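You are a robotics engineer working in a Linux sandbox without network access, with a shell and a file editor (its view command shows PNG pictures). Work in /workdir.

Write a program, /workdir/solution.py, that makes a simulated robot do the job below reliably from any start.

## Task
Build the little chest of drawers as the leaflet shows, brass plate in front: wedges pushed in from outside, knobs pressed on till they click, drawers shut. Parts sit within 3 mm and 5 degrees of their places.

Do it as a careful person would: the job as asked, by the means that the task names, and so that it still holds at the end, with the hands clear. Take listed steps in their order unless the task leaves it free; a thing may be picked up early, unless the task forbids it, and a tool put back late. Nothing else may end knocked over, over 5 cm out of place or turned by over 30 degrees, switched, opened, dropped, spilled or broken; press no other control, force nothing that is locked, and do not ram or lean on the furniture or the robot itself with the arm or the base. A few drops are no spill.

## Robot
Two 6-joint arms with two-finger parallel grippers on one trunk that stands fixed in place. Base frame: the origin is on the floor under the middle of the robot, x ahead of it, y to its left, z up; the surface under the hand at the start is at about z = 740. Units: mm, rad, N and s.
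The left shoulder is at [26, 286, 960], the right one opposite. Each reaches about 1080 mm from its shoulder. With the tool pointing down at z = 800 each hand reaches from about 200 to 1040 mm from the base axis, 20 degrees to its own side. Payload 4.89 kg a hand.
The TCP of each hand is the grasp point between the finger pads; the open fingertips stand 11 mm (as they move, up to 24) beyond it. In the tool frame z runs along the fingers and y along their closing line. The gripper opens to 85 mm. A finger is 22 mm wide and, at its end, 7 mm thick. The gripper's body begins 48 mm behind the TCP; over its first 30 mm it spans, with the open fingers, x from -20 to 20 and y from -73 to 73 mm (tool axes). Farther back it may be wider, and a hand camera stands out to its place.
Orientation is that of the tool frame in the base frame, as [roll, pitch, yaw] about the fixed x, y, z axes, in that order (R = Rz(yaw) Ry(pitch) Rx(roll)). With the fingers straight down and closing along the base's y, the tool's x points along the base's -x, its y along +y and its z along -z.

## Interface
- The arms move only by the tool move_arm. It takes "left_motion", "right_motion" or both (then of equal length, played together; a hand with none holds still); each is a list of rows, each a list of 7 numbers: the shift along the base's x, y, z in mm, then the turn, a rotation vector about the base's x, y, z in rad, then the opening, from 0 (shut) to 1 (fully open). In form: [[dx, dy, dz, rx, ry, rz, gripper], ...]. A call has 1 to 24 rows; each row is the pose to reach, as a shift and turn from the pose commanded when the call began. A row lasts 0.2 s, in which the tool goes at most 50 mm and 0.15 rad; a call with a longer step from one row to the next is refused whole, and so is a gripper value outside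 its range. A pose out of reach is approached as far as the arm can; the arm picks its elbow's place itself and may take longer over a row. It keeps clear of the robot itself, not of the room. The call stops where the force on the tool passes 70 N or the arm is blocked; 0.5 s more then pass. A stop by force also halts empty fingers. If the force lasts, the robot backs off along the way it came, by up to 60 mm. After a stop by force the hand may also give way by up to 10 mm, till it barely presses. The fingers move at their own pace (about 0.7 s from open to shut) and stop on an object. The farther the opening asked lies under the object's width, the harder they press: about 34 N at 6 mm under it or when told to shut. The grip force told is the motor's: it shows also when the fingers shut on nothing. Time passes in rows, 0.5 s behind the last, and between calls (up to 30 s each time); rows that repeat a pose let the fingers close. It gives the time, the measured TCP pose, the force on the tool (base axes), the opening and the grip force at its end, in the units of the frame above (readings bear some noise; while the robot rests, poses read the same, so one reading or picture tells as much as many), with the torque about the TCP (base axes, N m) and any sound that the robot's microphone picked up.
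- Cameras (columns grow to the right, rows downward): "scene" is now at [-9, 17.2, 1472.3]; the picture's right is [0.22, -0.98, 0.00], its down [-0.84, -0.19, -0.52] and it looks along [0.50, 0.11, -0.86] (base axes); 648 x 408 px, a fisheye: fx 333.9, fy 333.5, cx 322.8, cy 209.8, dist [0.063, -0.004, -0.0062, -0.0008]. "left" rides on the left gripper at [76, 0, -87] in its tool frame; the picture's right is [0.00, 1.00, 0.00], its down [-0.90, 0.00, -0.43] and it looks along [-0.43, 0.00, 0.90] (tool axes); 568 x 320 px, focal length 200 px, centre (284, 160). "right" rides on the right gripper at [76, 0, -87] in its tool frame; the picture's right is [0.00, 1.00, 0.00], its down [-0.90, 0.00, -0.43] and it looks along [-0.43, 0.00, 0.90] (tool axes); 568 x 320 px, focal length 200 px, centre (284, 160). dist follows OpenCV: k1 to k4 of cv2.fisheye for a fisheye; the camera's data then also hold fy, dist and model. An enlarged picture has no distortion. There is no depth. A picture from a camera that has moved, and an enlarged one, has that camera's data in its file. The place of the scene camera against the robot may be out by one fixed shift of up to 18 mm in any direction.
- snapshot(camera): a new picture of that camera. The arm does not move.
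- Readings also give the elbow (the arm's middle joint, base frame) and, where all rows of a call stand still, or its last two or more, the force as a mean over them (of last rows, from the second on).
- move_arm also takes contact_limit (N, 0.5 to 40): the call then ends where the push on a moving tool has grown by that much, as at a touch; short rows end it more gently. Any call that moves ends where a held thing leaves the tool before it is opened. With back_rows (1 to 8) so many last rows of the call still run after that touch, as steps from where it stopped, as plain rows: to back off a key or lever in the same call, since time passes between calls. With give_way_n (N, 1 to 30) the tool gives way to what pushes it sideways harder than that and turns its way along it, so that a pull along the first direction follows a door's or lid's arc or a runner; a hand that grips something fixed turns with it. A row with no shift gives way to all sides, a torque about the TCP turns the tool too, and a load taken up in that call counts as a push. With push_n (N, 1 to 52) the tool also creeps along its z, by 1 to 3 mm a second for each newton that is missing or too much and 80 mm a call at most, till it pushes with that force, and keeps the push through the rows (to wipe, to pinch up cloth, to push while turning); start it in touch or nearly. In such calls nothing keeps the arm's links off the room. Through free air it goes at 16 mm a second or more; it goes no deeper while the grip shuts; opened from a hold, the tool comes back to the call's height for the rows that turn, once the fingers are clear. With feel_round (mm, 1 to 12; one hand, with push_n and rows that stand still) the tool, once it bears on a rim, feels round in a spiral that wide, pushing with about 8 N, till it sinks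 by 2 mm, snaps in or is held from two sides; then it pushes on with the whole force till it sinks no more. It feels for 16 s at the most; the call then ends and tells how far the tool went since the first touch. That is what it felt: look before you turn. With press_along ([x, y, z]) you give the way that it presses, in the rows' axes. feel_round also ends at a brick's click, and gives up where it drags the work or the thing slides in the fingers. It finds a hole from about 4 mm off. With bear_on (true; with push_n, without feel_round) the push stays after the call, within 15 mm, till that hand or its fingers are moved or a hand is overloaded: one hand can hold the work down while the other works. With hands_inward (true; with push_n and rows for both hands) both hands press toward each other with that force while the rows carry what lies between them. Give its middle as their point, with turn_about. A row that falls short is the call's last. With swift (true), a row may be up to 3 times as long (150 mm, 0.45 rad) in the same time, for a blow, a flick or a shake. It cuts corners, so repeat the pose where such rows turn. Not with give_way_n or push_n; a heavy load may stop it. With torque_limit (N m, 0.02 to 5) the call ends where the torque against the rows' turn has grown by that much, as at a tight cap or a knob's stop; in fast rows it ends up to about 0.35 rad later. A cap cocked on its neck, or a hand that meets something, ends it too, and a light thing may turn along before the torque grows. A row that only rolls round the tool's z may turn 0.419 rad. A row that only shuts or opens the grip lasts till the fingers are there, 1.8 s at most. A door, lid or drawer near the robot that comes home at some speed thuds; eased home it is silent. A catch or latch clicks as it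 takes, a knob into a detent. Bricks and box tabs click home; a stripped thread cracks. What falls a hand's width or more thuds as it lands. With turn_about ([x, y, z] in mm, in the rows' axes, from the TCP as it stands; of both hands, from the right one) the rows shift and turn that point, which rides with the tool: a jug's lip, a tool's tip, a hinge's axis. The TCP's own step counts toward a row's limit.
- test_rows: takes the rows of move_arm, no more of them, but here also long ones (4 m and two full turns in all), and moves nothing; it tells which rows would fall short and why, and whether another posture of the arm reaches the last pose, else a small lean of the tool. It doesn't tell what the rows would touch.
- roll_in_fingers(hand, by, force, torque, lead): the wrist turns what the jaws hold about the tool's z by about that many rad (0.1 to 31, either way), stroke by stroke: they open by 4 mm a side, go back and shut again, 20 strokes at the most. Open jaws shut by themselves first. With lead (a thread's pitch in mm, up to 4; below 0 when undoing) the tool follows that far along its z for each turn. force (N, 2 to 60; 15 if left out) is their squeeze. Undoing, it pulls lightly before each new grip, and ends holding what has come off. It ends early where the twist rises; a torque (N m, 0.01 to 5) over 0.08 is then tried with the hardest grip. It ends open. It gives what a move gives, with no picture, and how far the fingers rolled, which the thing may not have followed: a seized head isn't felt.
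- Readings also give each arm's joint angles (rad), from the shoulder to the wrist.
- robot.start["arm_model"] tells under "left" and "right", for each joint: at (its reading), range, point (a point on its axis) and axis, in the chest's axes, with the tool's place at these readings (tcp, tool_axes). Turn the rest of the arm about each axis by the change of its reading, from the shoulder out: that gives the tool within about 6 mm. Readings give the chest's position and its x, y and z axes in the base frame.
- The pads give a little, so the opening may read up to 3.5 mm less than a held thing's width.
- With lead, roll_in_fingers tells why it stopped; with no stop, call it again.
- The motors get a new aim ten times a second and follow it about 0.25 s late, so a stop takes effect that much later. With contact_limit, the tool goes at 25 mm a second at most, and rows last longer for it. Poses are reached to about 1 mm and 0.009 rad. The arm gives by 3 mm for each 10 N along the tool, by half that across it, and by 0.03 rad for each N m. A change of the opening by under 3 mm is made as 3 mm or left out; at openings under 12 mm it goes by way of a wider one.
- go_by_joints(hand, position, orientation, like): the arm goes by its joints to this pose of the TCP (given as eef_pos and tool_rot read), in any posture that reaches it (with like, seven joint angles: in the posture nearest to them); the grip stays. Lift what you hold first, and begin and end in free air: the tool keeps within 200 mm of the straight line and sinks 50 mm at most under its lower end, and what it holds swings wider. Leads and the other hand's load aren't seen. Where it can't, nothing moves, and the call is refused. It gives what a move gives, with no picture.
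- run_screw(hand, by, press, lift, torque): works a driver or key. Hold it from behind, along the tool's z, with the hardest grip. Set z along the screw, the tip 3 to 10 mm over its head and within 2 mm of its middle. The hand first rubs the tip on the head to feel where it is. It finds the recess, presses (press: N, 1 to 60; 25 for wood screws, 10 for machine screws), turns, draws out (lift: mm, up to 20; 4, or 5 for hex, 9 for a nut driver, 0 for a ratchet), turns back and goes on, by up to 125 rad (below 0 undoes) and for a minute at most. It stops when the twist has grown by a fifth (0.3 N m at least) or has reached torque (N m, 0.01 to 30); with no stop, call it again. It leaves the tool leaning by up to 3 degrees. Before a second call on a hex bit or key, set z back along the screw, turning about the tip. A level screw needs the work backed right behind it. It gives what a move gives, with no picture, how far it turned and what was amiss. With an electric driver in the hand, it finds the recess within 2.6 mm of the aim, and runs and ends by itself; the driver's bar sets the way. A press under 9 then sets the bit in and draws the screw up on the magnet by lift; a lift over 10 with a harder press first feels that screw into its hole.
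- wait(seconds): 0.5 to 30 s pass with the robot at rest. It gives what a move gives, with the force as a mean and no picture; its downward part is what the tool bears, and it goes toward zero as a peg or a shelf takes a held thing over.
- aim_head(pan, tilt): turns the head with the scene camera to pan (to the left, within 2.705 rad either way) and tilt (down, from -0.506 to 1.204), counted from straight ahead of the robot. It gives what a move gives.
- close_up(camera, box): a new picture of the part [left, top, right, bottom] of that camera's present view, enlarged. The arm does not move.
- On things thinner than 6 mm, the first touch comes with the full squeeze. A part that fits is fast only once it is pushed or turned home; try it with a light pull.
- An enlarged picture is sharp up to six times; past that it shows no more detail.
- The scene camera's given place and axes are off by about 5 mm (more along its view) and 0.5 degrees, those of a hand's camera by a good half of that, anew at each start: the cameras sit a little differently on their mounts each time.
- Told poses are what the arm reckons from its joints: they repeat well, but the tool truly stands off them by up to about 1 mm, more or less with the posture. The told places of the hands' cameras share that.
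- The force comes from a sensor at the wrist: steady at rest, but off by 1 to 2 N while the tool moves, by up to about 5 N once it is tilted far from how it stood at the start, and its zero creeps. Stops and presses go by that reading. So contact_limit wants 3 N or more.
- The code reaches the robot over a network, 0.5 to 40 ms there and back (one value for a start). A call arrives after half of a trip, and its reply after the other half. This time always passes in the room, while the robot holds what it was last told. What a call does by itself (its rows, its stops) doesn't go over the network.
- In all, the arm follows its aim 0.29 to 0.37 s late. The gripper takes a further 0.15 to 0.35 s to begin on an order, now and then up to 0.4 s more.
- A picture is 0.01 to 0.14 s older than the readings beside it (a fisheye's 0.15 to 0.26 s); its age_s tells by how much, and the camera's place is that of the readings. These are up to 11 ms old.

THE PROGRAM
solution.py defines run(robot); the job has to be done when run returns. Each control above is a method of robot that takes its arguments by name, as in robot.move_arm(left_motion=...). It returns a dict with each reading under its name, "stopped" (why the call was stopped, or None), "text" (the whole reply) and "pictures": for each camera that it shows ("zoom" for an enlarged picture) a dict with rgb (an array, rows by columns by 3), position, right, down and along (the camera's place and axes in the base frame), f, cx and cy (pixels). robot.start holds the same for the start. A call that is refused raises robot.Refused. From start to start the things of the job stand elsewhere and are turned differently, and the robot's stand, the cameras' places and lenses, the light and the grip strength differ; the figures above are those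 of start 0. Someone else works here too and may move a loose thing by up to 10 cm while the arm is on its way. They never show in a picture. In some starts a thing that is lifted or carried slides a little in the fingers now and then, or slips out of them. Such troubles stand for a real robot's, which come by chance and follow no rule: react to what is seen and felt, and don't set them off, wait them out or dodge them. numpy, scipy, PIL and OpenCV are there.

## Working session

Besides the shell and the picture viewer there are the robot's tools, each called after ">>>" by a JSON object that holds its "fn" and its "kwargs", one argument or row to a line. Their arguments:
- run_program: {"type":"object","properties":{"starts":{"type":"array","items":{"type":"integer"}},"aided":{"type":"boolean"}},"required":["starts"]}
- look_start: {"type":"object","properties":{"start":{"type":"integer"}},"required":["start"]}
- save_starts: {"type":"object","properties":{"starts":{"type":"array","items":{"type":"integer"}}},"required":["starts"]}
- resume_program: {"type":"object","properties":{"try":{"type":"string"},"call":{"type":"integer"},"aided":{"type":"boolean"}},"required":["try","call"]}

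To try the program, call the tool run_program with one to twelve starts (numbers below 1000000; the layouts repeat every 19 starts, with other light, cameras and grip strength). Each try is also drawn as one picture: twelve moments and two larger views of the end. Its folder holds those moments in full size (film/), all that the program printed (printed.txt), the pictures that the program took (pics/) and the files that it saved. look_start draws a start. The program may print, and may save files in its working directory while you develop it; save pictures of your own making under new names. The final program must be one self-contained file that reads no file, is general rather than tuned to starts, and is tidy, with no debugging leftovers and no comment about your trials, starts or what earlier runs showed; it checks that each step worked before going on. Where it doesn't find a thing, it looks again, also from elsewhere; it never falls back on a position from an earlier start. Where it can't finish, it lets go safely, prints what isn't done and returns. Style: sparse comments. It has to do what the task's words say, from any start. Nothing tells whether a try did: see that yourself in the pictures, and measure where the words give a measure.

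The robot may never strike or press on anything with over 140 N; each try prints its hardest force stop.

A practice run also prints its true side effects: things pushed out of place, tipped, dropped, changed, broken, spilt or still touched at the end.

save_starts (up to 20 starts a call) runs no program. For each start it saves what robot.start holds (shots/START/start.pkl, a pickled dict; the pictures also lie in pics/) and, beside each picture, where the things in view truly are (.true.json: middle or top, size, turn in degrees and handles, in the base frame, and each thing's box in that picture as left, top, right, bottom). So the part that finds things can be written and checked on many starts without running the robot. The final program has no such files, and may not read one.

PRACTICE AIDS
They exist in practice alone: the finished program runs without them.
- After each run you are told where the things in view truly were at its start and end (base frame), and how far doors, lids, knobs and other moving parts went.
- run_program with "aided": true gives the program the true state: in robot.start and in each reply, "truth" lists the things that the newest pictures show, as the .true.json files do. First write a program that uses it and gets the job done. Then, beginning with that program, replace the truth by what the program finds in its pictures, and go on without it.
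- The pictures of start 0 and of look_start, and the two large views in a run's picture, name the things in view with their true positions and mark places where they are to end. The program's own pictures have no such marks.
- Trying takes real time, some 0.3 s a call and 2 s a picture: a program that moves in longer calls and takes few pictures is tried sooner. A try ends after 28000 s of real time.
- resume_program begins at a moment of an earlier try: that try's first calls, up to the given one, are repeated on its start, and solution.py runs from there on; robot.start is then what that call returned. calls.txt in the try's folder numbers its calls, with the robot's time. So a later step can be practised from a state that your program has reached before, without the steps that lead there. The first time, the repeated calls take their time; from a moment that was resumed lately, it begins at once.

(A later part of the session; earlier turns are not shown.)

```bash
cd /workdir && cat src/j_job.py
```

```text
# ---------------------------------------------------------------- the job

class Job(Crew):
    def __init__(self, robot):
        super().__init__(robot)
        self.steps, self.sited, self.courier = list(PLACES), False, None

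    def site_plinth(self):
        """Stands the plinth where both hands can work at its front."""
        site, in_the_way = best_site(self.scene, self.hands)
        note('site at', site[:3, 3], heading_of(site[:3, 0]))
        for thing in in_the_way:
            self.carry(thing, shift(*(self.free_spots(thing, site)[0] - thing.middle)[:2]) @ thing.pose)
        self.carry(self.chest, site)
        self.sited = self.chest

    def offset(self, thing, slot):
        """Shift and turn of the thing from the slot, in the chest's axes."""
        return step_between(slot, inv(self.chest.pose) @ thing.pose)

    def shortfall(self, thing, slot, way):
        """How far the thing has yet to go along the way; endless if it is not in line with the slot."""
        offset = self.offset(thing, slot)
        in_line = np.linalg.norm(np.cross(offset[:3], way)) < 3 and np.linalg.norm(offset[3:]) < rad(5)
        return -offset[:3] @ way if in_line and offset[:3] @ way < 3 else np.inf

    def fetch(self, kind, slot, way):
        """Takes up a part so that it can go into the slot; returns the hand."""
        fitting, direction = FITTINGS[kind], self.chest.pose[:3, :3] @ way
        goals = [shift(*-direction * fitting.short) @ self.chest.pose @ slot @ alike for alike in ALIKE[kind]]

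        def judge(things):
            return grasp_plan(self.scene, self.hands, things, goals, direction, fitting.lean, fitting.run - fitting.short)

        if not self.scene.all(kind):
            raise Failed(f'no {kind} is to be seen')
        # A knob that lies is the hardest to hold, so it goes first, to the lower drawers, where the fingers have most room.
        lying = [thing for thing in self.scene.all(kind) if kind == 'knob' and thing.pose[2, 2] < 0.9 and slot[2, 3] < SHELF_LEVEL]
        plan = lying and self.eased_plan(lying, judge) or self.eased_plan(self.scene.all(kind), judge)
        if plan is None:
            raise Failed(f'there is no way to take the {kind}')
        change = ALIKE[kind][plan.goal]
        self.take(plan._replace(grip=change @ plan.grip, alike=plan.alike @ inv(change)))
        return plan.hand

    def insert(self, hand, slot, way):
        """Leads the held part into the chest as far as the fingers can, and lets it go."""
        thing, helper, fitting, level = hand.thing, self.other(hand), FITTINGS[hand.thing.kind], not way[2]

        def tool(short):
            return self.chest.pose @ shift(*(Z * fitting.play - way * short)) @ slot @ inv(hand.grip)

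        self.make_way(hand)
        self.travel(hand, tool(fitting.run + 18))
        for attempt in range(4):
            passing = [tool(fitting.run + 18), tool(fitting.short), backed(tool(fitting.short), HOVER)]
            if not attempt or level or attempt > 1:
                self.watch(helper, passing, thing, 3 * (attempt // 2 + self.streak))
            self.examine(hand, slot)
            room, direction = self.room(hand), self.chest.pose[:3, :3] @ way
            short = next((short for short in np.linspace(fitting.short, fitting.short * 1.3, 4)
                          if room.body_gap(hand.hold.body, tool(short), 1) > 0.5), None)
            if short is None:
                self.courier = None
                raise Failed(f'the {thing.kind} has shifted too far in the fingers')
            held = level and (attempt > 0 or thing.kind == 'knob') and self.steady(helper, passing)
            tries = nudges(self.chest.pose, way)[:1 + 4 * min(attempt + self.streak, 2) * (held or not level)]
            hand.way_out, clicks = tool(fitting.run + 18), self.link.clicks
            inside = max(fitting.inside, short) if level else fitting.inside
            entered = hand.feel_in(tool(fitting.run + 3), tool(inside), fitting.force, tries)
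            note('  entered', attempt, entered, short, step_between(tool(inside), hand.pose)[:3] @ self.chest.pose[:3, :3], hand.reading('ft_force'))
            if entered and thing.kind == 'knob':
                hand.press(direction, FIRM, 12)
            if entered and (not level or self.link.clicks > clicks):
                self.let_go(hand)
                return helper.withdraw()
            helper.withdraw()
            if entered:
                if held:
                    self.watch(helper, passing, thing)
                self.examine(hand, slot, direction * (fitting.run - inside))
                out = -self.offset(thing, slot)[:3] @ way
                note('  seen', self.offset(thing, slot) * [1, 1, 1, 57, 57, 57])
                if out < inside + 4:
                    hand.glide(shift(*direction * max(out - short, 0)) @ hand.aim, pace=4, contact_limit=fitting.force)
                    return self.let_go(hand)
            hand.withdraw()
        raise Failed(f'the {thing.kind} does not go in')

    def push_home(self, hand, thing, slot, way, force):
        """Pushes a part the rest of its way with the shut fingertips; returns the hand that did it."""
        face = place(slot, FACES[thing.kind]) + 14 * Z * (thing.kind == 'drawer' and slot[2, 3] < 1)
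        out, direction = self.shortfall(thing, slot, way), self.chest.pose[:3, :3] @ way

        def tool(short, tilt, spin):
            return self.chest.pose @ shift(*face - short * way) @ pointing(heading_of(way), tilt) @ shift(11, 0, -fingertip(0)) @ turn(Z, spin)

        first = self.hands[int(way[0] < 0)] if way[0] else hand
        for pusher, alone in ((first, first is not hand), (first, True), (self.other(first), True)):
            if alone:
                self.make_way(pusher)
            room, helper = self.room(pusher, thing), self.other(pusher)
            for stance in itertools.product((10, 3, 18) if thing.kind == 'wedge' else (42, 35, 50, 28), (0, 180)):
                start, end = tool(out + 12, *stance), tool(-0.8, *stance)
                if not (room.clears(start, gripper(0, 0)) and room.clears(tool(3, *stance), gripper(0, 0))):
                    continue
                self.travel(pusher, start, 0)
                pusher.way_out = backed(shift(*-6 * direction) @ end, HOVER)
                if force and self.steady(helper, [start, end, pusher.way_out]):
                    pusher.glide(pusher.corrected(tool(3, *stance)), pace=4, contact_limit=8)
                    pusher.press(direction, force, 12)
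                else:
                    pusher.glide(pusher.corrected(end), pace=4, contact_limit=8)
                note('  pushed', stance, step_between(end, pusher.pose)[:3] @ self.chest.pose[:3, :3], pusher.reading('ft_force'))
                pusher.way_out, thing.pose = backed(shift(*-6 * direction) @ pusher.aim, HOVER), self.chest.pose @ slot
                pusher.withdraw()
                helper.withdraw()
                return pusher
        raise Failed(f'there is no room to push the {thing.kind}')

    def seat(self, hand, thing, slot, way, clicks):
        """Checks that a part is home; one that goes in sideways is pushed till it is."""
        kind = thing.kind
        for pushes in range(4):
            self.measure(hand, thing, slot, 1.5 + 5 * np.abs(way), (2, 2, 2), self.chest.pose)
            out = self.shortfall(thing, slot, way)
            note('  sits', self.offset(thing, slot) * [1, 1, 1, 57, 57, 57])
            pressed = pushes > 0 or kind not in ('wedge', 'knob') or self.link.clicks > clicks
            if pressed and out < (2.2 if pushes < 2 and not way[2] else 3):
                return
            if way[2] or out > FITTINGS[kind].run or pushes == 3:
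                break
            firm = kind in ('wedge', 'knob') or pushes > 0 and out > 4
            hand = self.push_home(hand, thing, slot, way, firm * (FIRM + 6 * (pushes + (kind == 'knob'))))
        raise Failed(f'the {kind} does not sit in its place')

    def lodged(self, kind, slot, way):
        """The part that is known to be in the slot, or on its way into it."""
        deep = 3 if way[2] else FITTINGS[kind].run - 2
        return next((thing for thing in self.scene.all(kind) if self.shortfall(thing, slot, way) < deep), None)

    def visit_slot(self, kind, slot, way):
        point = place(self.chest.pose @ slot, SHAPES[kind].middle)
        if way[2]:
            return self.visit(point, 25, 250, heading_of(self.chest.pose[:3, 1]) + (0, 40, -40)[self.streak % 3])
        direction = self.chest.pose[:3, :3] @ way
        return self.visit(point - 0.5 * FITTINGS[kind].run * direction, 35, 230, heading_of(direction) + (0, 25, -25)[self.streak % 3])

    def look_in_chest(self, kind, slot, way):
        """Looks for a missing part all along its way in."""
        hand, chest, scene = self.visit_slot(kind, slot, way), self.chest, self.scene
        if hand is None:
            return
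        view, found = hand.look(swollen(chest, 40)), []
        fit = Fit([view], chest.shape, chest.pose, leeway((14, 14, 2), (0.3, 0.3, 4)), scene.besides(chest))
        if scene.sureness(view, chest, fit) > 0.45:
            chest.pose = fit.pose
            for short in range(0, FITTINGS[kind].run + 1, 10):
                thing = Thing(kind, chest.pose @ shift(*-short * way) @ slot)
                fit = Fit([view], thing.shape, thing.pose, leeway(2 + 5 * np.abs(way), (3, 3, 3), chest.pose), scene.besides())
                found.append((scene.sureness(view, thing, fit) * (fit.count > 25), fit.pose))
            sureness, pose = max(found, key=lambda one: one[0])
            note('  in chest', kind, np.array([one[0] for one in found]))
            if sureness > 0.55:
                scene.things.append(Thing(kind, pose))
        show('in chest', view, scene.besides())

    def mount(self, kind, slot, way):
        thing, clicks = self.lodged(kind, slot, way), self.link.clicks
        if thing and not self.courier:
            hand = self.visit_slot(kind, slot, way)
            if hand is None:
                raise Failed(f'no hand can get a view of the {kind}')
            self.watch(self.other(hand), [], thing)
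        else:
            hand = self.courier = self.courier or self.fetch(kind, slot, way)
            thing = hand.thing
            self.insert(hand, slot, way)
            self.courier = None
        self.seat(hand, thing, slot, way, clicks)
        self.scene.build_in(thing, slot)

    def back_out(self, hand):
        if hand.thing and not hand.holds():
            self.scene.wanted[hand.thing.kind] += 1
            hand.thing, self.lost_at = None, place(hand.pose @ hand.grip, hand.thing.shape.middle)
        if self.courier is hand and not hand.thing:
            self.courier = None
        hand.withdraw()

    def put_back(self, hand):
        if hand.thing:
            hand.mishaps[hand.thing.kind] += 1
            self.set_down(hand, hand.source)

    def take_stock(self):
        """Finds out where everything is, at the start and after a setback."""
        for hand in self.hands:
            self.back_out(hand)
        self.overview()
        if self.scene.all('plinth'):
            for hand in self.hands:
                if hand.lens is None:
                    self.calibrate(hand)
            if self.sited and self.scene.missing(self.steps[0][0]) > 0:
                self.look_in_chest(*self.steps[0])
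        self.hunt()
        if self.streak % 3 == 0:
            self.courier = None
        for hand in self.hands:
            if hand is not self.courier:
                self.put_back(hand)
        for hand in self.hands:
            if hand.lens is None:
                self.calibrate(hand)
        if len(self.steps) == len(PLACES) and self.sited is not self.chest and not self.courier and not self.lodged(*self.steps[0]):
            self.site_plinth()

    def finish(self):
        """Leaves the hands empty and clear of everything."""
        for action, hand in itertools.product((self.back_out, self.put_back, self.lay_down, self.park), self.hands):
            with contextlib.suppress(*TROUBLES):
                action(hand)

    def lay_down(self, hand):
        if hand.thing:
            hand.glide(raised(hand.aim, TABLE - place(hand.pose @ hand.grip, hand.thing.shape.corners)[:, 2].min()), pace=5, contact_limit=6)
            self.let_go(hand)

    def build(self):
        setbacks = 0
        while self.steps and self.streak < 8 and setbacks < 25:
            try:
                if self.streak or not self.sited:
                    self.take_stock()
                checkpoint(self)
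                self.mount(*self.steps[0])
                self.steps, self.streak = self.steps[1:], 0
            except TROUBLES as trouble:
                print('Setback:', trouble)
                trace(self, trouble)
                self.streak, setbacks = self.streak + 1, setbacks + 1
        self.finish()
        print('Not done: ' + ', '.join(kind for kind, _, _ in self.steps) if self.steps else 'The chest is built.')


def run(robot):
    Job(robot).build()
```

```bash
cd /workdir && cat src/i_crew.py
```

```text
# ---------------------------------------------------------------- the crew

TROUBLES = Failed, ValueError, cv2.error


def swollen(thing, margin):
    """Corners of the thing's box, grown sideways."""
    corners = place(thing.pose, thing.shape.corners)
    return (corners[:, None] + box(both(margin), both(margin), (0,))).reshape(-1, 3)


def nudges(frame, way):
    """Small shifts across a way that is given in the frame's axes, the first of them none."""
    steps = np.array([(0, 0), (0, 1), (0, -1), (1, 0), (-1, 0), (1, 1), (-1, -1), (1, -1), (-1, 1)])
    return [shift(*step) for step in 1.1 * steps @ frame[:3, :3].T[np.abs(way) < 0.5]]


class Crew:
    """Both hands and the head: getting about, looking and handling."""

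    def __init__(self, robot):
        self.link = Link(robot)
        self.head = Head(self.link)
        self.hands = [Hand(self.link, name) for name in ('left', 'right')]
        self.scene = Scene()
        self.lost_at, self.streak, self.slid = None, 0, set()

    @property
    def chest(self):
        if not self.scene.all('plinth'):
            raise Failed('the plinth is not to be seen')
        return self.scene.all('plinth')[0]

    def other(self, hand):
        return self.hands[hand is self.hands[0]]

    def forget(self, thing):
        self.scene.things.remove(thing)
        self.lost_at = thing.middle
        return Failed(f'the {thing.kind} is not where it was')

    # ---- getting about

    def room(self, hand, *without):
        return Room(hand, self.scene.table, self.scene.besides(*without), self.other(hand).balls())

    def room_beside(self, hand, passing):
        """The room that is left for the hand while the other one passes through the poses."""
        other = self.other(hand)
        busy = np.vstack([Posture(other.shoulder, pose).balls(other.width + 10) for pose in passing + [other.pose]])
        held = [(other.thing.shape, other.pose @ other.grip)] if other.thing else []
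        return Room(hand, self.scene.table, self.scene.besides() + held, busy)

    def route(self, hand, pose, opening=None):
        widths = sorted(round(width) for width in (hand.width, hand.width if opening is None else opening))
        return self.room(hand).path(hand.aim, pose, gripper(*widths), hand.load) + [pose]

    def travel(self, hand, pose, opening=None):
        hand.follow(self.route(hand, pose, opening), opening)

    def park(self, hand):
        if gap_between(hand.pose, hand.berth)[0] > 10:
            self.travel(hand, hand.berth)

    def make_way(self, hand):
        try:
            self.park(self.other(hand))
        except Failed:
            self.park(hand)
            self.park(self.other(hand))

    def park_both(self):
        self.make_way(self.hands[0])
        self.park(self.hands[0])

    # ---- looking

    def overview(self):
        """Brings what is known up to date from the head's camera."""
        self.park_both()
        head, scene, known = self.head, self.scene, list(self.scene.things)
        view = head.look()
        if scene.table is None:
            rough = Scene(Table(view))
            rough.find_leaflet(view)
            for pose in rough.search(view, 'plinth', rise=15):
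                fit = Fit([view], SHAPES['plinth'], pose, leeway((30, 30, 30), (0, 0, 2)), search=False)
                head.rise = TABLE + 18 - fit.pose[2, 3]
            scene.table = Table(head.amend(head.error))
        scene.review(view)
        scene.discover(view)
        for thing in scene.things:
            if thing not in known:
                thing.pixel = view.project(thing.middle)
        for thing in known:
            if thing not in scene.things:
                head.anchors.pop(thing, None)
                self.lost_at = thing.middle
        show('overview', view, scene.besides())
        note('missing', {k: scene.missing(k) for k in scene.wanted if scene.missing(k)}, 'gone', [t.kind for t in known if t not in scene.things])
        head.learn(scene.things)

    def viewpoint(self, hand, point, heading, tilt, distance):
        """A free tool pose near the one wished for from which the camera sees the point."""
        room = self.room(hand)
        for farther, lean, aside in itertools.product((0, 50), (tilt, tilt - 15, tilt + 15), (0, 20, -20, 45, -45)):
            tool = pointing(heading + aside, lean)
            sight = place(tool @ turn(Y, -17), Z)
            tool = shift(*(point - (distance + farther) * sight - place(tool, hand.mount[:3, 3]))) @ tool
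            if room.gap(tool, hand.body) > 15 and Posture(hand.shoulder, tool).strain() < 2:
                return tool
        return None

    def visit(self, point, tilt, distance, heading=None):
        """Takes an empty hand to look at the point; returns that hand, or None."""
        for hand in sorted(self.hands, key=lambda hand: np.linalg.norm(point - hand.shoulder)):
            if not hand.thing:
                self.make_way(hand)
                tool = self.viewpoint(hand, point, heading_of(point - hand.shoulder) if heading is None else heading, tilt, distance)
                if tool is not None:
                    with contextlib.suppress(Failed):
                        self.travel(hand, tool)
                        return hand
        return None

    def hunt(self):
        """Looks with the hands' cameras for what is missing, first round where something was lost."""
        scene, spots = self.scene, box(np.arange(300, 1000, 170), np.arange(-510, 600, 170), (TABLE,))
        spots = sorted(spots[scene.table.margin(spots) > -30], key=lambda spot: np.linalg.norm(spot - (
            (600, 0, TABLE) if self.lost_at is None else self.lost_at)))
        views = [(spot, None) for spot in spots]
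        if self.lost_at is not None:
            spot = np.r_[self.lost_at[:2], TABLE]
            views = [(spot, heading + 25 * self.streak) for heading in (-25, -115, 65)] + views
        for spot, heading in views:
            if not any(scene.missing(kind) > 0 for kind in COLOUR if kind != 'leaflet'):
                return
            hand = self.visit(spot, 5, 300, heading)
            if hand:
                view = hand.look(spot + box(both(115), both(115), (0,)))
                scene.discover(view)
                show('hunt', view, scene.besides())

    def calibrate(self, hand):
        """Finds how the hand's camera sits on its mount, from several views of the plinth."""
        self.make_way(hand)
        chest, sightings = self.chest, []
        for aside, tilt, distance in ((0, 5, 290), (-95, 15, 230), (0, 30, 220), (95, 15, 230)):
            tool = self.viewpoint(hand, chest.middle, heading_of(chest.middle - hand.shoulder) + aside, tilt, distance)
            if tool is None:
                continue
            self.travel(hand, tool)
            slack = 10 if self.head.anchors else 28
            view = hand.look(swollen(chest, slack + 5))
            fit = Fit([view], chest.shape, chest.pose, leeway((slack, slack, 10), (1, 1, 3)), self.scene.besides(chest))
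            show('calibrate', view, [(chest.shape, fit.pose)])
            if self.scene.sureness(view, chest, fit) < 0.5:
                raise self.forget(chest)
            if not chest.sure:
                chest.pose, chest.sure = shift(*(fit.pose - chest.pose)[:2, 3]) @ chest.pose, True
                self.head.learn(self.scene.things)
            sightings.append((view, fit))
        if len(sightings) < 2:
            raise Failed(f'the {hand.name} hand cannot get a view of the plinth')
        lens, pose, discord = calibrated(sightings, [2.5, 2.5, 5, 0.005, 0.005, 0.005], TABLE + 18)
        note('lens', hand.name, len(sightings), step_between(LEVEL, lens) * [1, 1, 1, 57, 57, 57], pose[:3, 3], discord)
        if discord > 8:
            raise self.forget(chest)
        hand.lens, chest.pose = lens, pose
        self.head.learn(self.scene.things)
        self.scene.table = Table(self.head.view)

    def inspect(self, hand, thing):
        """Takes the poses of the thing and its neighbours from the hand's camera."""
        slack = 7 if self.head.anchors or thing.sure else 26
        view = hand.look(swollen(thing, slack + 23))
        spin = (0.3, 0.3, 0 if thing.kind == 'knob' and thing.pose[2, 2] > 0.9 else 8)
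        fit = Fit([view], thing.shape, thing.pose, leeway((slack, slack, 1.5), spin), self.scene.besides(thing))
        note('  inspect', thing.kind, self.scene.sureness(view, thing, fit), fit.count, step_between(thing.pose, fit.pose) * [1, 1, 1, 57, 57, 57])
        if self.scene.sureness(view, thing, fit) < 0.4:
            show('lost ' + thing.kind, view, self.scene.besides())
            raise self.forget(thing)
        self.scene.move(thing, fit.pose)
        thing.sure = True
        self.head.learn(self.scene.things)
        self.scene.touch_up(view, thing)
        show('inspect ' + thing.kind, view, self.scene.besides())

    def watch(self, hand, passing, thing, rank=0):
        """Takes the hand to where its camera best adds to what the other one sees of a part."""
        worker, room, chest = self.other(hand), self.room_beside(hand, passing), self.chest
        shape, pose = thing.shape, worker.pose @ worker.grip if worker.thing else thing.pose
        point, options = place(pose, shape.middle) - 0.3 * shape.radius * Z, []
        own = edge_hold(worker.imagined(worker.pose), shape, pose, self.scene.besides(thing))
        for heading, (tilt, above), distance in itertools.product(range(0, 360, 20), ((10, 10), (30, 5), (45, 0)), (230, 310)):
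            tool = pointing(heading, tilt)
            sight = place(tool @ turn(Y, -25 - above), Z)
            tool = shift(*(point - distance * sight - place(tool, hand.mount[:3, 3]))) @ tool
            strain = Posture(hand.shoulder, tool).strain()
            if strain < 2.5 and room.gap(tool, hand.body) > 18:
                view = hand.imagined(tool)
                view.blockers.append((worker.body, worker.pose, 0.0))
                holds = (own + edge_hold(view, shape, pose, self.scene.besides(thing)),
                         edge_hold(view, SHAPES['plinth'], chest.pose, self.scene.besides(chest, thing) + [(shape, pose)]))
                doubts = [np.trace(np.linalg.inv(hold)) for hold in holds]
                options.append((np.log(doubts) @ (0.5, 0.25) + 0.15 * strain, tool))
        note('  watch', len(options), np.array(sorted(option[0] for option in options)[:3]))
        for _, tool in sorted(options, key=lambda option: option[0])[max(min(rank, len(options) - 1), 0):][:5]:
            with contextlib.suppress(Failed):
                return self.travel(hand, tool)
        self.park(hand)

    def measure(self, hand, thing, slot, shifts, turns, frame, slid=None):
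        """Takes the poses of the chest, which may have slid so far, and of a part at it from the pictures of both hands."""
        chest, views = self.chest, {}
        near, around = place(chest.pose @ slot, thing.shape.corners), place(chest.pose, chest.shape.points)
        points = np.vstack([place(thing.pose, thing.shape.corners), near, around[cdist(around, near).min(1) < 45]])
        for k, eye in enumerate((hand, self.other(hand))):
            view = eye.imagined(eye.pose)
            if k == 0 or view.shows(points).mean() > 0.6 and np.linalg.norm(view.eye - thing.middle) < 400:
                views[k] = eye.look(points)
                views[k].blockers.append((self.other(eye).body, self.other(eye).pose, 0.0))
        pair, rest, fits = (thing, chest), self.scene.besides(thing, chest), {}
        guesses, close, discord = [thing.pose, chest.pose], leeway((3, 3, 3), (1, 1, 1)), leeway((3, 3, 3), (0.4, 0.4, 0.4))
        for i, wide in ((1, leeway((14, 14, 3), (0.5, 0.5, 4))), (0, leeway(np.maximum(shifts, 3), np.maximum(turns, 1), frame))):
            others = rest + [(pair[1 - i].shape, pair[1 - i].pose)]
            for k in sorted(views, reverse=True):
                starts = [pair[i].pose] + ([shift(*slid) @ chest.pose] if i and slid is not None and (1, i) not in fits else [])
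                fit = max((Fit([views[k]], pair[i].shape, start, close if (1, i) in fits else wide, others) for start in starts),
                          key=lambda fit: fit.match)
                note('   fit', pair[i].kind, k, fit.count, self.scene.sureness(views[k], pair[i], fit, others))
                if fit.count >= 25 and self.scene.sureness(views[k], pair[i], fit, others) > 0.45:
                    fits[k, i], pair[i].pose = fit, fit.pose
            if (0, i) not in fits and (1, i) not in fits:
                for k in views: show(f'lost {pair[i].kind} {k}', views[k], [(one.shape, one.pose) for one in pair])
                raise Failed(f'the {pair[i].kind} is not to be seen') if i or hand.thing else self.forget(thing)
        spreads = [leeway(shifts, turns, frame), leeway((14, 14, 1), (0.2, 0.2, 4))]
        poses = reconciled(fits, guesses, spreads, discord)
        fits = {(k, i): Fit([views[k]], pair[i].shape, poses[k, i], close, rest + [(pair[1 - i].shape, poses[k, 1 - i])], search=False)
                for k, i in fits}
        poses = reconciled(fits, guesses, spreads, discord)
        thing.pose, chest.pose, chest.pixel, chest.sure = poses[0, 0], poses[0, 1], None, True
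        note('  measure', (step_between(guesses[0], thing.pose) * [1, 1, 1, 57, 57, 57]).round(1), step_between(guesses[1], chest.pose)[:3].round(1), step_between(poses[0, 0], poses[1, 0])[:3].round(1))
        for k in views: show(f'{thing.kind} {k}', views[k], [(pair[i].shape, poses[k, i]) for i in (0, 1)])

    def examine(self, hand, slot, slid=None):
        """Measures how the fingers hold their part."""
        self.link.rest()
        hand.thing.pose, slack = hand.pose @ hand.grip, 1 + min(self.streak, 2)
        self.measure(hand, hand.thing, slot, (5 + 4 * slack, 1, 5 + 4 * slack), (0.8, 7 * slack, 0.8), hand.pose, slid)
        hand.grip = inv(hand.pose) @ hand.thing.pose

    # ---- handling

    def grasp(self, plan):
        hand, thing, hold = plan.hand, plan.thing, plan.hold
        note('take', thing.kind, hand.name, plan.cost, thing.pose[:3, 3])
        self.make_way(hand)
        hand.mishaps[thing.kind] += 1
        self.travel(hand, backed(thing.pose @ plan.alike @ plan.grip, HOVER), hold.opening)
        hand.mishaps[thing.kind] -= 1
        self.inspect(hand, thing)
        tool = thing.pose @ plan.alike @ plan.grip
        if self.room(hand).body_gap(hold.body, tool) < 0.3:
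            raise Failed(f'the fingers have no room at the {thing.kind}')
        hand.hold, hand.way_out, thing.pixel = hold, backed(tool, HOVER), None
        hand.settle(backed(tool, 22), 0.6)
        hand.glide(hand.corrected(tool), pace=5, contact_limit=6)
        note('  at grasp', step_between(tool, hand.pose)[:3], hand.reading('ft_force'))
        if gap_between(hand.pose, tool)[0] > 2.5:
            hand.mishaps[thing.kind] += 1
            raise self.forget(thing)
        hand.set_fingers(max(hold.width - 8, 0))
        note('  width', hand.width, hand.reading('ft_force'))
        if not hand.holds():
            hand.set_fingers(hold.opening)
            hand.mishaps[thing.kind] += 1
            raise self.forget(thing)
        hand.grip = shift(*place(inv(hand.pose), tool[:3, 3]) * (1, 0, 1)) @ inv(plan.grip)
        hand.thing, hand.source, hand.way_out = thing, thing.pose @ plan.alike, None
        self.scene.remove(thing)

    def take(self, plan):
        self.grasp(plan)
        plan.hand.glide(raised(plan.hand.aim, 30), pace=10)

    def let_go(self, hand):
        thing, thing.pose = hand.thing, hand.pose @ hand.grip
        hand.thing, hand.way_out = None, backed(hand.aim, HOVER)
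        self.scene.add(thing)
        hand.set_fingers(hand.hold.opening)
        hand.withdraw()

    def set_down(self, hand, pose):
        thing, tool = hand.thing, pose @ inv(hand.grip)
        self.make_way(hand)
        self.travel(hand, raised(tool, 25))
        hand.way_out = hand.aim
        hand.feel_in(raised(tool, 25), raised(tool, -2), 6, nudges(pose, Z) if thing.kind in IN_RACK else [LEVEL])
        note('  down', (hand.pose @ hand.grip)[2, 3] - pose[2, 3], hand.reading('ft_force'))
        self.let_go(hand)
        thing.pose = pose
        self.inspect(hand, thing)

    def bring(self, plan, pose):
        """Carries a thing to the pose; the rack or the block is slid there, once at most, with what stands in it."""
        hand, thing = plan.hand, plan.thing
        if thing.kind not in SEATS:
            self.take(plan)
            return self.set_down(hand, pose)
        riders = {part: inv(thing.pose) @ part.pose for part in self.scene.riders(thing)}
        self.grasp(plan)
        self.slid.add(thing.kind)
        try:
            hand.follow(straight(hand.aim, pose @ inv(hand.grip), 4, 2), contact_limit=15)
            note('  dragged', step_between(pose, hand.pose @ hand.grip) * [1, 1, 1, 57, 57, 57], hand.reading('ft_force'))
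        finally:
            self.let_go(hand)
            for part, seat in riders.items():
                part.pose, part.pixel = thing.pose @ seat, None
        self.inspect(hand, thing)

    def carry(self, thing, pose):
        plan = grasp_plan(self.scene, self.hands, [thing], [pose])
        if plan is None:
            raise Failed(f'there is no way to move the {thing.kind}')
        self.bring(plan, pose)

    def free_spots(self, thing, site):
        """A few spots on the table with room round them, clear of the chest's site and within reach of both hands."""
        spots = box(np.arange(330, 800, 15), np.arange(-400, 400, 15), (TABLE,))
        spots = spots[self.scene.table.margin(spots) > thing.shape.radius + 20]
        taken = self.scene.besides(thing) + [(SHAPES['cover'], site @ shift(y=y)) for y in (0, -110)]
        points = np.vstack([place(pose, shape.cloud[::8]) for shape, pose in taken] + [self.scene.clutter(self.head.view)])
        room = cdist(spots[:, :2], points[:, :2]).min(1) - thing.shape.radius
        reach = np.max([np.linalg.norm((spots - hand.shoulder)[:, :2], axis=1) for hand in self.hands], axis=0)
        cost = 4 * np.exp(-room / 30) + np.exp((reach - 860) / 50) + 0.002 * np.linalg.norm(spots - thing.middle, axis=1)
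        chosen = []
        for i in np.argsort(cost):
            if room[i] > 8 and len(chosen) < 2 and all(np.linalg.norm(spots[i] - spot) > 90 for spot in chosen):
                chosen.append(spots[i])
        if not chosen:
            raise Failed(f'there is no room for the {thing.kind}')
        return chosen

    def other_poses(self, thing):
        """Lists of poses to which the thing might be brought, the easiest list first."""
        middle = shift(*thing.middle[:2])
        if thing.kind not in SEATS:
            spots = self.free_spots(thing, self.chest.pose)
            rests = [inv(middle) @ thing.pose] + [resting(thing.shape, rest) for rest in RESTS.get(thing.kind, [])[:3]]
            return [[shift(*spot[:2]) @ turn(Z, heading) @ rest for spot in spots for heading in range(0, 360, 30)] for rest in rests]
        room = Room(None, None, self.scene.besides(thing, *self.scene.riders(thing)))
        steps = [np.zeros(3)] + [place(turn(Z, heading), 34 * X) for heading in range(0, 360, 45)]
        poses = [shift(*step) @ middle @ turn(Z, angle) @ inv(middle) @ thing.pose for step in steps for angle in (0, -12, 12, -22, 22)]
        poses = [pose for pose in poses[1:] if self.scene.table.margin(place(pose, thing.shape.corners)).min() > 5
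                 and all(room.body_gap(thing.shape, raised(one, 6), 6) > 4 for one in straight(thing.pose, pose, 12))]
        return [poses] if poses and thing.kind not in self.slid else []

    def rearrange(self, mover, cost_of, limit):
        """Brings the mover to where the cost is lowest, if that and the move stay under the limit; tells whether it did."""
        home = mover.pose
        if grasp_plan(self.scene, self.hands, [mover], [home]) is None:
            return False
        for poses in self.other_poses(mover):
            costs = []
            for pose in poses:
                self.scene.move(mover, pose)
                costs.append(cost_of())
            self.scene.move(mover, home)
            plan = grasp_plan(self.scene, self.hands, [mover], poses, goal_costs=costs)
            note('  rearrange', mover.kind, limit, min(costs), plan and plan.cost)
            if plan and plan.cost < limit:
                self.bring(plan, poses[plan.goal])
                return True
            if plan:
                break
        return False

    def ease(self, thing, judge, limit):
        """Moves the thing, the rack that it stands in, or the block that crowds it, for a plan cheaper than the limit."""
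        def cost_of_plan():
            plan = judge([thing])
            return plan.cost if plan else np.inf

        def crowding():
            return 8 * np.exp(block.shape.depth(place(inv(block.pose) @ thing.pose, thing.shape.cloud)).max() / 15)

        for holder in self.scene.things:
            if thing in self.scene.riders(holder):
                return self.rearrange(holder, cost_of_plan, limit)
        for block in self.scene.all('knob block'):
            if crowding() > 4 and self.rearrange(block, crowding, limit):
                return True
        return self.rearrange(thing, cost_of_plan, limit)

    def eased_plan(self, things, judge):
        """The judge's plan for one of the things, after up to two moves that make it easier."""
        for moves in range(3):
            plan = judge(things)
            limit = plan.cost - 1 if plan else np.inf
            if limit < 4.5 or moves == 2 or not any(self.ease(thing, judge, limit) for thing in things):
                return plan

    def steady(self, hand, passing):
        """Holds the chest down by its handle, clear of the other hand's poses; tells whether there was room for that."""
        top, room, options = self.chest.pose @ shift(z=HEIGHT + 34), self.room_beside(hand, passing), []
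        for heading, tilt, spin in itertools.product(range(0, 360, 30), (0, 20, 35, 48), range(0, 360, 90)):
            tool = pointing(heading, tilt) @ turn(Z, spin)
            tips = place(tool, box(both(11), both(7), (fingertip(0),)))
            tool = shift(*top[:3, 3] - tips[tips[:, 2] < tips[:, 2].min() + 0.1].mean(0)) @ tool
            posture = Posture(hand.shoulder, tool)
            if posture.possible:
                crowding = 8 * np.exp(-ball_gap(posture.balls(0), room.other_arm) / 25)
                options.append((posture.strain() + (tilt / 30) ** 2 + crowding, tool))
        free = (tool for _, tool in sorted(options, key=lambda option: option[0]) if room.gap(raised(tool, 8), gripper(0, 0)) > 6)
        for tool in itertools.islice(free, 6):
            try:
                path = self.route(hand, raised(tool, 18), 0)
            except Failed:
                continue
            hand.follow(path, 0)
            hand.way_out = raised(tool, 30)
            hand.glide(raised(tool, -8), pace=4, contact_limit=6)
            if hand.pose[2, 3] < tool[2, 3] - 6:
                raise Failed('the fingers did not meet the handle')
            hand.follow([hand.aim] * 12, push_n=32, press_along=[0.0, 0.0, -1.0], bear_on=True)
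            note('  steady', step_between(tool, hand.pose)[:3], hand.reading('ft_force'), Posture(hand.shoulder, tool).tilt)
            return True
        note('  NO STEADY')
        return False
```

```bash
cd /workdir && cat src/a_base.py src/a_dev.py src/b_shapes.py src/c_parts.py
```

```text
"""Builds the little chest of drawers: plinth, sides, partition, back, cover, wedges, shelves, drawers, knobs."""
import collections
import contextlib
import copy
import functools
import itertools

import cv2
import numpy as np
from scipy import fft
from scipy.optimize import least_squares
from scipy.spatial import ConvexHull
from scipy.spatial.distance import cdist
from scipy.spatial.transform import Rotation

X, Y, Z = np.eye(3)
TABLE = 740.0
rad = np.radians


class Failed(Exception):
    """A step that did not work."""


# ---------------------------------------------------------------- poses (4 x 4, mm)

def shift(x=0.0, y=0.0, z=0.0):
    pose = np.eye(4)
    pose[:3, 3] = x, y, z
    return pose


def turn(axis, degrees):
    pose = np.eye(4)
    pose[:3, :3] = Rotation.from_rotvec(np.asarray(axis, float) * rad(degrees)).as_matrix()
    return pose


def inv(pose):
    back = np.eye(4)
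    back[:3, :3] = pose[:3, :3].T
    back[:3, 3] = -pose[:3, :3].T @ pose[:3, 3]
    return back


def place(pose, points):
    return np.asarray(points, float) @ pose[:3, :3].T + pose[:3, 3]


def moved(pose, step):
    """The pose after a shift and a turn about its own origin, both in base axes."""
    new = pose.copy()
    new[:3, :3] = Rotation.from_rotvec(step[3:]).as_matrix() @ pose[:3, :3]
    new[:3, 3] += step[:3]
    return new


def step_between(a, b):
    return np.r_[b[:3, 3] - a[:3, 3], Rotation.from_matrix(b[:3, :3] @ a[:3, :3].T).as_rotvec()]


def gap_between(a, b):
    """Distance in mm and angle in degrees."""
    step = step_between(a, b)
    return np.linalg.norm(step[:3]), np.degrees(np.linalg.norm(step[3:]))


def raised(pose, height):
    return shift(z=height) @ pose


def heading_of(vector):
    return np.degrees(np.arctan2(vector[1], vector[0]))


def wrapped(degrees, period=360.0):
    return (degrees + period / 2) % period - period / 2


def unit(vectors):
    return vectors / np.maximum(np.linalg.norm(vectors, axis=-1, keepdims=True), 1e-9)


def pointing(heading=0.0, tilt=0.0):
    """Tool turn: fingers down, leaning by tilt towards the heading, the camera behind them."""
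    return turn(Z, heading) @ turn(Y, 180 - tilt)



import pickle, time, os, sys, re, traceback
NOTES = True
RESUME = None
CALLS = [0]
np.set_printoptions(precision=2, suppress=True, linewidth=200)
T0 = time.time()


def note(*words):
    if NOTES:
        print(*[round(float(w), 2) if isinstance(w, (float, np.floating)) else w for w in words], flush=True)


def count_call():
    CALLS[0] += 1


def heard(reply):
    for line in reply['text'].split('\n'):
        if re.search('sound|heard|click|thud|crack', line):
            note('  HEARD', CALLS[0], line[:150])
    if reply['stopped'] and 'as much as was asked' not in reply['stopped']:
        note('  STOPPED', CALLS[0], reply['stopped'][:200])


def truly(reply, name):
    things = reply.get('truth') or []
    things = things['things'] if isinstance(things, dict) else things
    base = [t for t in things if t['name'] == 'chest plinth']
    if base and name == 'close_up':
        back = inv(shift(*base[0]['centre']) @ turn(Z, base[0]['yaw']) @ shift(z=9))
        note('      TRUE', base[0]['centre'], base[0]['yaw'], *[f"{t['name'].replace('chest ', '')[:6]}{place(back, t['centre']).round(1).tolist()}" for t in things
                              if t is not base[0] and np.linalg.norm(place(back, t['centre'])[:2]) < 110])


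def trace(job, trouble):
    where = ' < '.join(f'{f.name}:{f.lineno}' for f in reversed(traceback.extract_tb(trouble.__traceback__)[1:]))
    note('  AT call', CALLS[0], type(trouble).__name__, where)


def show(name, view, items):
    os.makedirs('seen', exist_ok=True)
    scale = 2 if view.size[0] < 700 else 1
    im = cv2.resize((255 * (view.rgb / 255.) ** .75).astype(np.uint8), None, fx=scale, fy=scale, interpolation=cv2.INTER_CUBIC)
    for k, (shape, pose) in enumerate(items):
        if view.shows(place(pose, shape.corners), border=-100).any():
            px = visible_edges(view, shape, pose, [o for j, o in enumerate(items) if j != k])[0]
            for u, v in px:
                cv2.circle(im, (int((u * scale - .5) * 16), int((v * scale - .5) * 16)), 12, [(0, 255, 255), (255, 255, 0), (255, 0, 255), (0, 255, 0)][k % 4], -1, cv2.LINE_AA, 4)
    cv2.putText(im, f'{CALLS[0]} {name}', (8, 30), 0, 1, (255, 255, 255), 2)
    cv2.imwrite(f"seen/{CALLS[0]:04d}_{name.replace(' ', '_')}.jpg", im[..., ::-1], [1, 80])


class Saver(pickle.Pickler):
    def persistent_id(self, obj):
        if obj is self.robot:
            return 'robot',
        if isinstance(obj, Group):
            return 'chest',
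        if isinstance(obj, Shape):
            return 'shape', [k for k in SHAPES if SHAPES[k] is obj][0]
        if isinstance(obj, Hold):
            return 'hold', *[(k, v.index(obj)) for k, v in HOLDS.items() if obj in v][0]
        if isinstance(obj, Colours):
            return 'none',
        if isinstance(obj, np.ndarray) and obj.dtype == np.float32 and obj.size > 1e5:
            return 'none',
        if isinstance(obj, type) and globals().get(obj.__name__) is obj:
            return 'class', obj.__name__


class Loader(pickle.Unpickler):
    def persistent_load(self, key):
        return {'robot': lambda: self.robot, 'chest': lambda: None, 'shape': lambda k: SHAPES[k], 'none': lambda: None,
                'hold': lambda k, i: HOLDS[k][i], 'class': lambda k: globals()[k]}[key[0]](*key[1:])


def checkpoint(job):
    note(f'== call {CALLS[0]} clock {job.link.readings["clock"]} real {time.time() - T0:.0f} cpu {time.process_time():.0f}:', job.steps[0][0])
    with open(f'state{CALLS[0]}.pkl', 'wb') as file:
        saver = Saver(file)
        saver.robot = job.link.robot
        saver.dump((vars(job), CALLS[0]))


def load_job(path, robot=None):
    loader = Loader(open(path, 'rb'))
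    loader.robot = robot
    job = Job.__new__(Job)
    state, CALLS[0] = loader.load()
    vars(job).update(state)
    job.steps = PLACES[len(PLACES) - len(job.steps):]
    if len(job.scene.built) > 1:
        job.scene.chest_shape = job.chest.shape = Group(job.scene.built)
    view = job.head.view
    view.colours = Colours(view, table_tint(view.rgb))
    return job

# ---------------------------------------------------------------- shapes

def box(x, y, z):
    return np.array(list(itertools.product(x, y, z)), float)


def both(half):
    return -half, half


def hull(*corners):
    return np.vstack(corners)


def ring(radius, z, count=16):
    angles = np.arange(count) * 2 * np.pi / count
    return np.c_[radius * np.cos(angles), radius * np.sin(angles), np.full(count, z)]


def cut(size, *holes):
    """A box less some boxes, as a list of boxes."""
    pieces = [np.array(size, float)]
    for hole in np.array(holes, float):
        kept = []
        for piece in pieces:
            if (hole[:, 0] >= piece[:, 1]).any() or (hole[:, 1] <= piece[:, 0]).any():
                kept.append(piece)
                continue
            for axis, end in itertools.product((2, 1, 0), (0, 1)):
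                if piece[axis, 0] < hole[axis, end] < piece[axis, 1]:
                    slab = piece.copy()
                    slab[axis, 1 - end] = piece[axis, end] = hole[axis, end]
                    kept.append(slab)
        pieces = kept
    return [box(*piece) for piece in pieces]


class Body:
    """A union of convex solids."""

    def __init__(self, solids):
        self._measure(solids)
        planes = [np.unique(ConvexHull(solid).equations.round(6), axis=0) for solid in solids]
        most = max(map(len, planes))
        self.planes = np.array([p[np.arange(most) % len(p)] for p in planes])
        self.pieces = [(own, solid.min(0)[:, None], solid.max(0)[:, None]) for own, solid in zip(planes, solids)]

    def _measure(self, solids):
        self.solids = solids
        self.corners = np.vstack(solids)
        self.middle = (self.corners.min(0) + self.corners.max(0)) / 2
        self.radius = np.linalg.norm(self.corners - self.middle, axis=1).max()

    def depth(self, points):
        """How far inside the points lie; below zero they are at least that far outside."""
        return -(self.planes[..., :3] @ points.T + self.planes[..., 3:]).max(1).min(0)

    def gap_to(self, points, enough):
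        """How near the points (one a column) come, told up to the gap that is enough."""
        for planes, low, high in self.pieces:
            near = points[:, ((points > low - enough) & (points < high + enough)).all(0)]
            if near.size:
                enough = min(enough, (planes[:, :3] @ near + planes[:, 3:]).max(0).min())
            if enough < 0:
                break
        return enough

    def hides(self, points, eye, margin=-0.005):
        """Which of the points the body, grown by the margin, hides from the eye."""
        hidden = np.linalg.norm(np.cross(unit(points - eye), self.middle - eye), axis=1) < self.radius + 2 * abs(margin)
        start = self.planes[..., :3] @ points[hidden].T + self.planes[..., 3:] - margin
        rate = self.planes[..., :3] @ (eye - points[hidden]).T
        rate[np.abs(rate) < 1e-9] = 1e-9
        crossing = -start / rate
        enter = np.where(rate < 0, crossing, 0).max(1)
        leave = np.where(rate > 0, crossing, 1).min(1)
        hidden[hidden] = (np.maximum(enter, 0) < np.minimum(leave, 1)).any(0)
        return hidden


class Shape(Body):
    """A body with points sampled along its edges and over its faces."""

    def __init__(self, solids, spacing=2.0):
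        super().__init__(solids)
        hulls = [ConvexHull(solid) for solid in solids]
        self._sample_edges(hulls, spacing)
        self._sample_faces(hulls, 2.5 * spacing)
        self.cloud = np.vstack([self.points[::2], self.skin])

    def _sample_edges(self, hulls, spacing):
        found = []
        for h in hulls:
            for face, others in enumerate(h.neighbors):
                for other in others[others > face]:
                    n1, n2 = h.equations[[face, other], :3]
                    if n1 @ n2 < 0.9999:
                        a, b = h.points[np.intersect1d(h.simplices[face], h.simplices[other])]
                        count = max(1, round(1.4 * (np.linalg.norm(b - a) / spacing) ** 0.8))
                        found += [(a + (b - a) * (i + 0.5) / count, unit(b - a), n1, n2) for i in range(count)]
        points, along, n1, n2 = np.array(found).transpose(1, 0, 2)
        angles = (np.arange(24) + 0.5) * np.pi / 12
        around = np.cos(angles)[:, None, None] * n1 + np.sin(angles)[:, None, None] * np.cross(along, n1)
        filled = np.mean([self.depth(points + 0.05 * side + 0.01 * along) > -1e-4 for side in around], axis=0)
        keep = np.flatnonzero((np.abs(filled - 0.5) > 0.02) & (filled < 0.98))
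        keep = keep[np.unique(points[keep].round(1), axis=0, return_index=True)[1]]
        self.points, self.along, self.n1, self.n2 = points[keep], along[keep], n1[keep], n2[keep]
        self.soft = np.abs(filled[keep] - 0.5) < 0.1

    def _sample_faces(self, hulls, spacing):
        triangles = np.vstack([h.points[h.simplices] for h in hulls])
        normals = np.vstack([h.equations[:, :3] for h in hulls])
        areas = np.linalg.norm(np.cross(*(triangles[:, 1:] - triangles[:, :1]).transpose(1, 0, 2)), axis=1) / 2
        random = np.random.default_rng(0)
        chosen = random.choice(len(areas), int(areas.sum() / spacing ** 2) + 20, p=areas / areas.sum())
        points = np.einsum('nk,nkd->nd', random.dirichlet(np.ones(3), len(chosen)), triangles[chosen])
        self.skin = points[self.depth(points + 0.1 * normals[chosen]) < 0]


class Group(Body):
    """Several shapes at fixed poses to each other."""

    def __init__(self, members):
        self._measure([place(pose, solid) for shape, pose in members for solid in shape.solids])
        self.members = [(shape, inv(pose)) for shape, pose in members]
        for name in ('points', 'skin', 'cloud'):
            setattr(self, name, np.vstack([place(pose, getattr(shape, name)) for shape, pose in members]))
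        for name in ('along', 'n1', 'n2'):
            setattr(self, name, np.vstack([getattr(shape, name) @ pose[:3, :3].T for shape, pose in members]))
        self.soft = np.concatenate([shape.soft for shape, _ in members])
        self.cloud = self.cloud[np.unique(self.cloud // 3, axis=0, return_index=True)[1]]

    def hides(self, points, eye, margin=-0.005):
        hidden = np.zeros(len(points), bool)
        for shape, back in self.members:
            hidden[~hidden] = shape.hides(place(back, points[~hidden]), place(back, eye), margin)
        return hidden

# ---------------------------------------------------------------- the parts
# Axes as in the finished chest: x to the right, y to the back, z up, from the middle of the plinth's top.

HEIGHT = 82.0
SHOULDER = 1.0
SHELF_LEVEL = 37.45
FRONT = -46.0
SHELF_GROOVE = (both(50), (SHELF_LEVEL, SHELF_LEVEL + 8.7))
BACK_GROOVE = (35.0, 41.7)
KNOB_HOLE = shift(0, -40, 18.3) @ turn(X, 90)


def tenon(half):
    return hull(box(both(6), both(half), (-11.8, SHOULDER)), box(both(4.8), both(half - 1.2), (-13,)))


def side_solids(inward):
    groove = sorted((2.5 * inward, 7 * inward))
    return (cut((both(6), both(46), (SHOULDER, HEIGHT)), (groove, *SHELF_GROOVE), (groove, BACK_GROOVE, (-1, 90)))
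            + cut((both(6), both(18), (HEIGHT, 112)), (both(7), both(4.3), (94.1, 103.1)))
            + [hull(box(both(6), both(18), (112,)), box(both(4), both(16), (115,))), tenon(25)])


SOLIDS = {
    'plinth': cut((both(92), both(56), (-18, 0)), ((-70.3, -57.7), both(25.3), (-15, 1)), ((57.7, 70.3), both(25.3), (-15, 1)),
                  (both(6.3), (-26.3, 14.3), (-15, 1)), (both(62), BACK_GROOVE, (-4, 1))),
    'left side': side_solids(1),
    'right side': side_solids(-1),
    'partition': cut((both(6), both(40), (SHOULDER, HEIGHT)), ((2.5, 7), *SHELF_GROOVE), ((-7, -2.5), *SHELF_GROOVE)) + [tenon(20)],
    'back': [hull(box(both(61), both(3), (-2.8, 81)), box(both(59.8), both(1.8), (-4,)))],
    'cover': cut((both(96), both(56), (0, 12)), ((-70.4, -57.6), both(18.4), (-1, 13)), ((57.6, 70.4), both(18.4), (-1, 13)))
    + [hull(box(both(26), both(8), (12, 29.4)), box(both(20), both(8), (34,)))],
    'wedge': [box((-21.9, -8.1), both(6.9), (0, 13.9)),
              hull(box((-8.1,), both(4), (0, 8.55)), box((17.6,), both(4), (0, 6.75)), box((22,), both(2.6), (1.1, 5.5)))],
    'shelf': [hull(box(both(29.15), both(38.7), (0, 8)), box(both(27.9), both(40), (1.25, 6.75)))],
    'drawer': cut((both(25.45), (-40, 38), (0, 35.9)), (both(21.5), (-28, 35.2), (4.2, 40)))
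    + [hull(box(both(25.45), (38,), (0, 35.9)), box(both(24.4), (40,), (1, 34.9))),
       place(KNOB_HOLE, hull(ring(3.3, -1), ring(3.3, 0.1)))],
    'knob': [hull(ring(2, -8), ring(3, -6), ring(3, 0)), hull(ring(5.5, 0), ring(4.5, 5.5)),
             hull(ring(4.5, 5.5), ring(7.5, 8.6), ring(7.5, 16.5), ring(5, 18))],
    'rack': cut((both(85), (-50, 100), (-22, 0)), ((-66.7, -53.3), both(25.7), (-14, 1)), ((53.3, 66.7), both(25.7), (-14, 1)),
                (both(6.7), both(20.7), (-14, 1)), (both(62.5), (78.3, 85.7), (-16, 1))),
    'knob block': [box(both(34), both(34), (-18, 0))],
    'leaflet': [hull(box(both(210), (0, 3), (0,)), box(both(210), (139, 142), (265,))), box(both(210), (1, 193), (0, 2))],
}
SPACING = {'wedge': 0.8, 'knob': 0.7, 'drawer': 1.5, 'leaflet': 6.0}
SHAPES = {kind: Shape(solids, SPACING.get(kind, 2.0)) for kind, solids in SOLIDS.items()}


# Where each part belongs, in the order of the leaflet, and the way along which it goes in.
PLACES = [
    ('left side', shift(-64), -Z), ('right side', shift(64), -Z), ('partition', shift(y=-6), -Z),
    ('back', shift(y=38.35), -Z), ('cover', shift(z=HEIGHT), -Z),
    ('wedge', shift(-62.2, 0, HEIGHT + 12), X), ('wedge', shift(62.2, 0, HEIGHT + 12) @ turn(Z, 180), -X),
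    *(('shelf', shift(x, FRONT + 40, SHELF_LEVEL), Y) for x in both(32)),
    *(('drawer', shift(x, FRONT + 40, z), Y) for z in (SHELF_LEVEL + 8, 0) for x in both(32)),
    *(('knob', shift(x, FRONT + 40, z) @ KNOB_HOLE, Y) for z in (0, SHELF_LEVEL + 8) for x in both(32)),
]
IN_RACK = {'left side': shift(-60), 'right side': shift(60), 'partition': shift(), 'back': shift(0, 82, -12)}
IN_BLOCK = [shift(x, y) for x in both(19) for y in both(19)]
SEATS = {'rack': list(IN_RACK.items()), 'knob block': [('knob', seat) for seat in IN_BLOCK]}
PERIOD = {'cover': 180, 'shelf': 180, 'knob block': 90}
COLOUR = {'plinth': 'dark', 'cover': 'dark', 'knob': 'dark', 'left side': 'red', 'right side': 'red', 'partition': 'red',
          'shelf': 'red', 'back': 'pale', 'wedge': 'pale', 'drawer': 'pale', 'rack': 'blond', 'knob block': 'blond',
          'leaflet': 'white'}

# The turns in which a part may lie on the table, the usual one first.
LEVEL, ON_FACES = np.eye(4), [turn(Y, 90), turn(Y, -90)]
RESTS = {
    'left side': ON_FACES, 'right side': ON_FACES, 'partition': ON_FACES[:1], 'back': [turn(X, 90)],
    'wedge': [LEVEL, turn(X, 90), turn(X, -90), turn(X, 180), turn(Y, -90)],
    'drawer': [LEVEL, *ON_FACES, turn(X, 90), turn(X, -90), turn(X, 180)],
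    'knob': [turn(X, 76), turn(X, 90), turn(X, 180)],
}


def resting(shape, rest):
    """The shape turned so, lying on the table with its middle over the origin."""
    middle = place(rest, shape.middle)
    return shift(-middle[0], -middle[1], TABLE - place(rest, shape.corners)[:, 2].min()) @ rest
```

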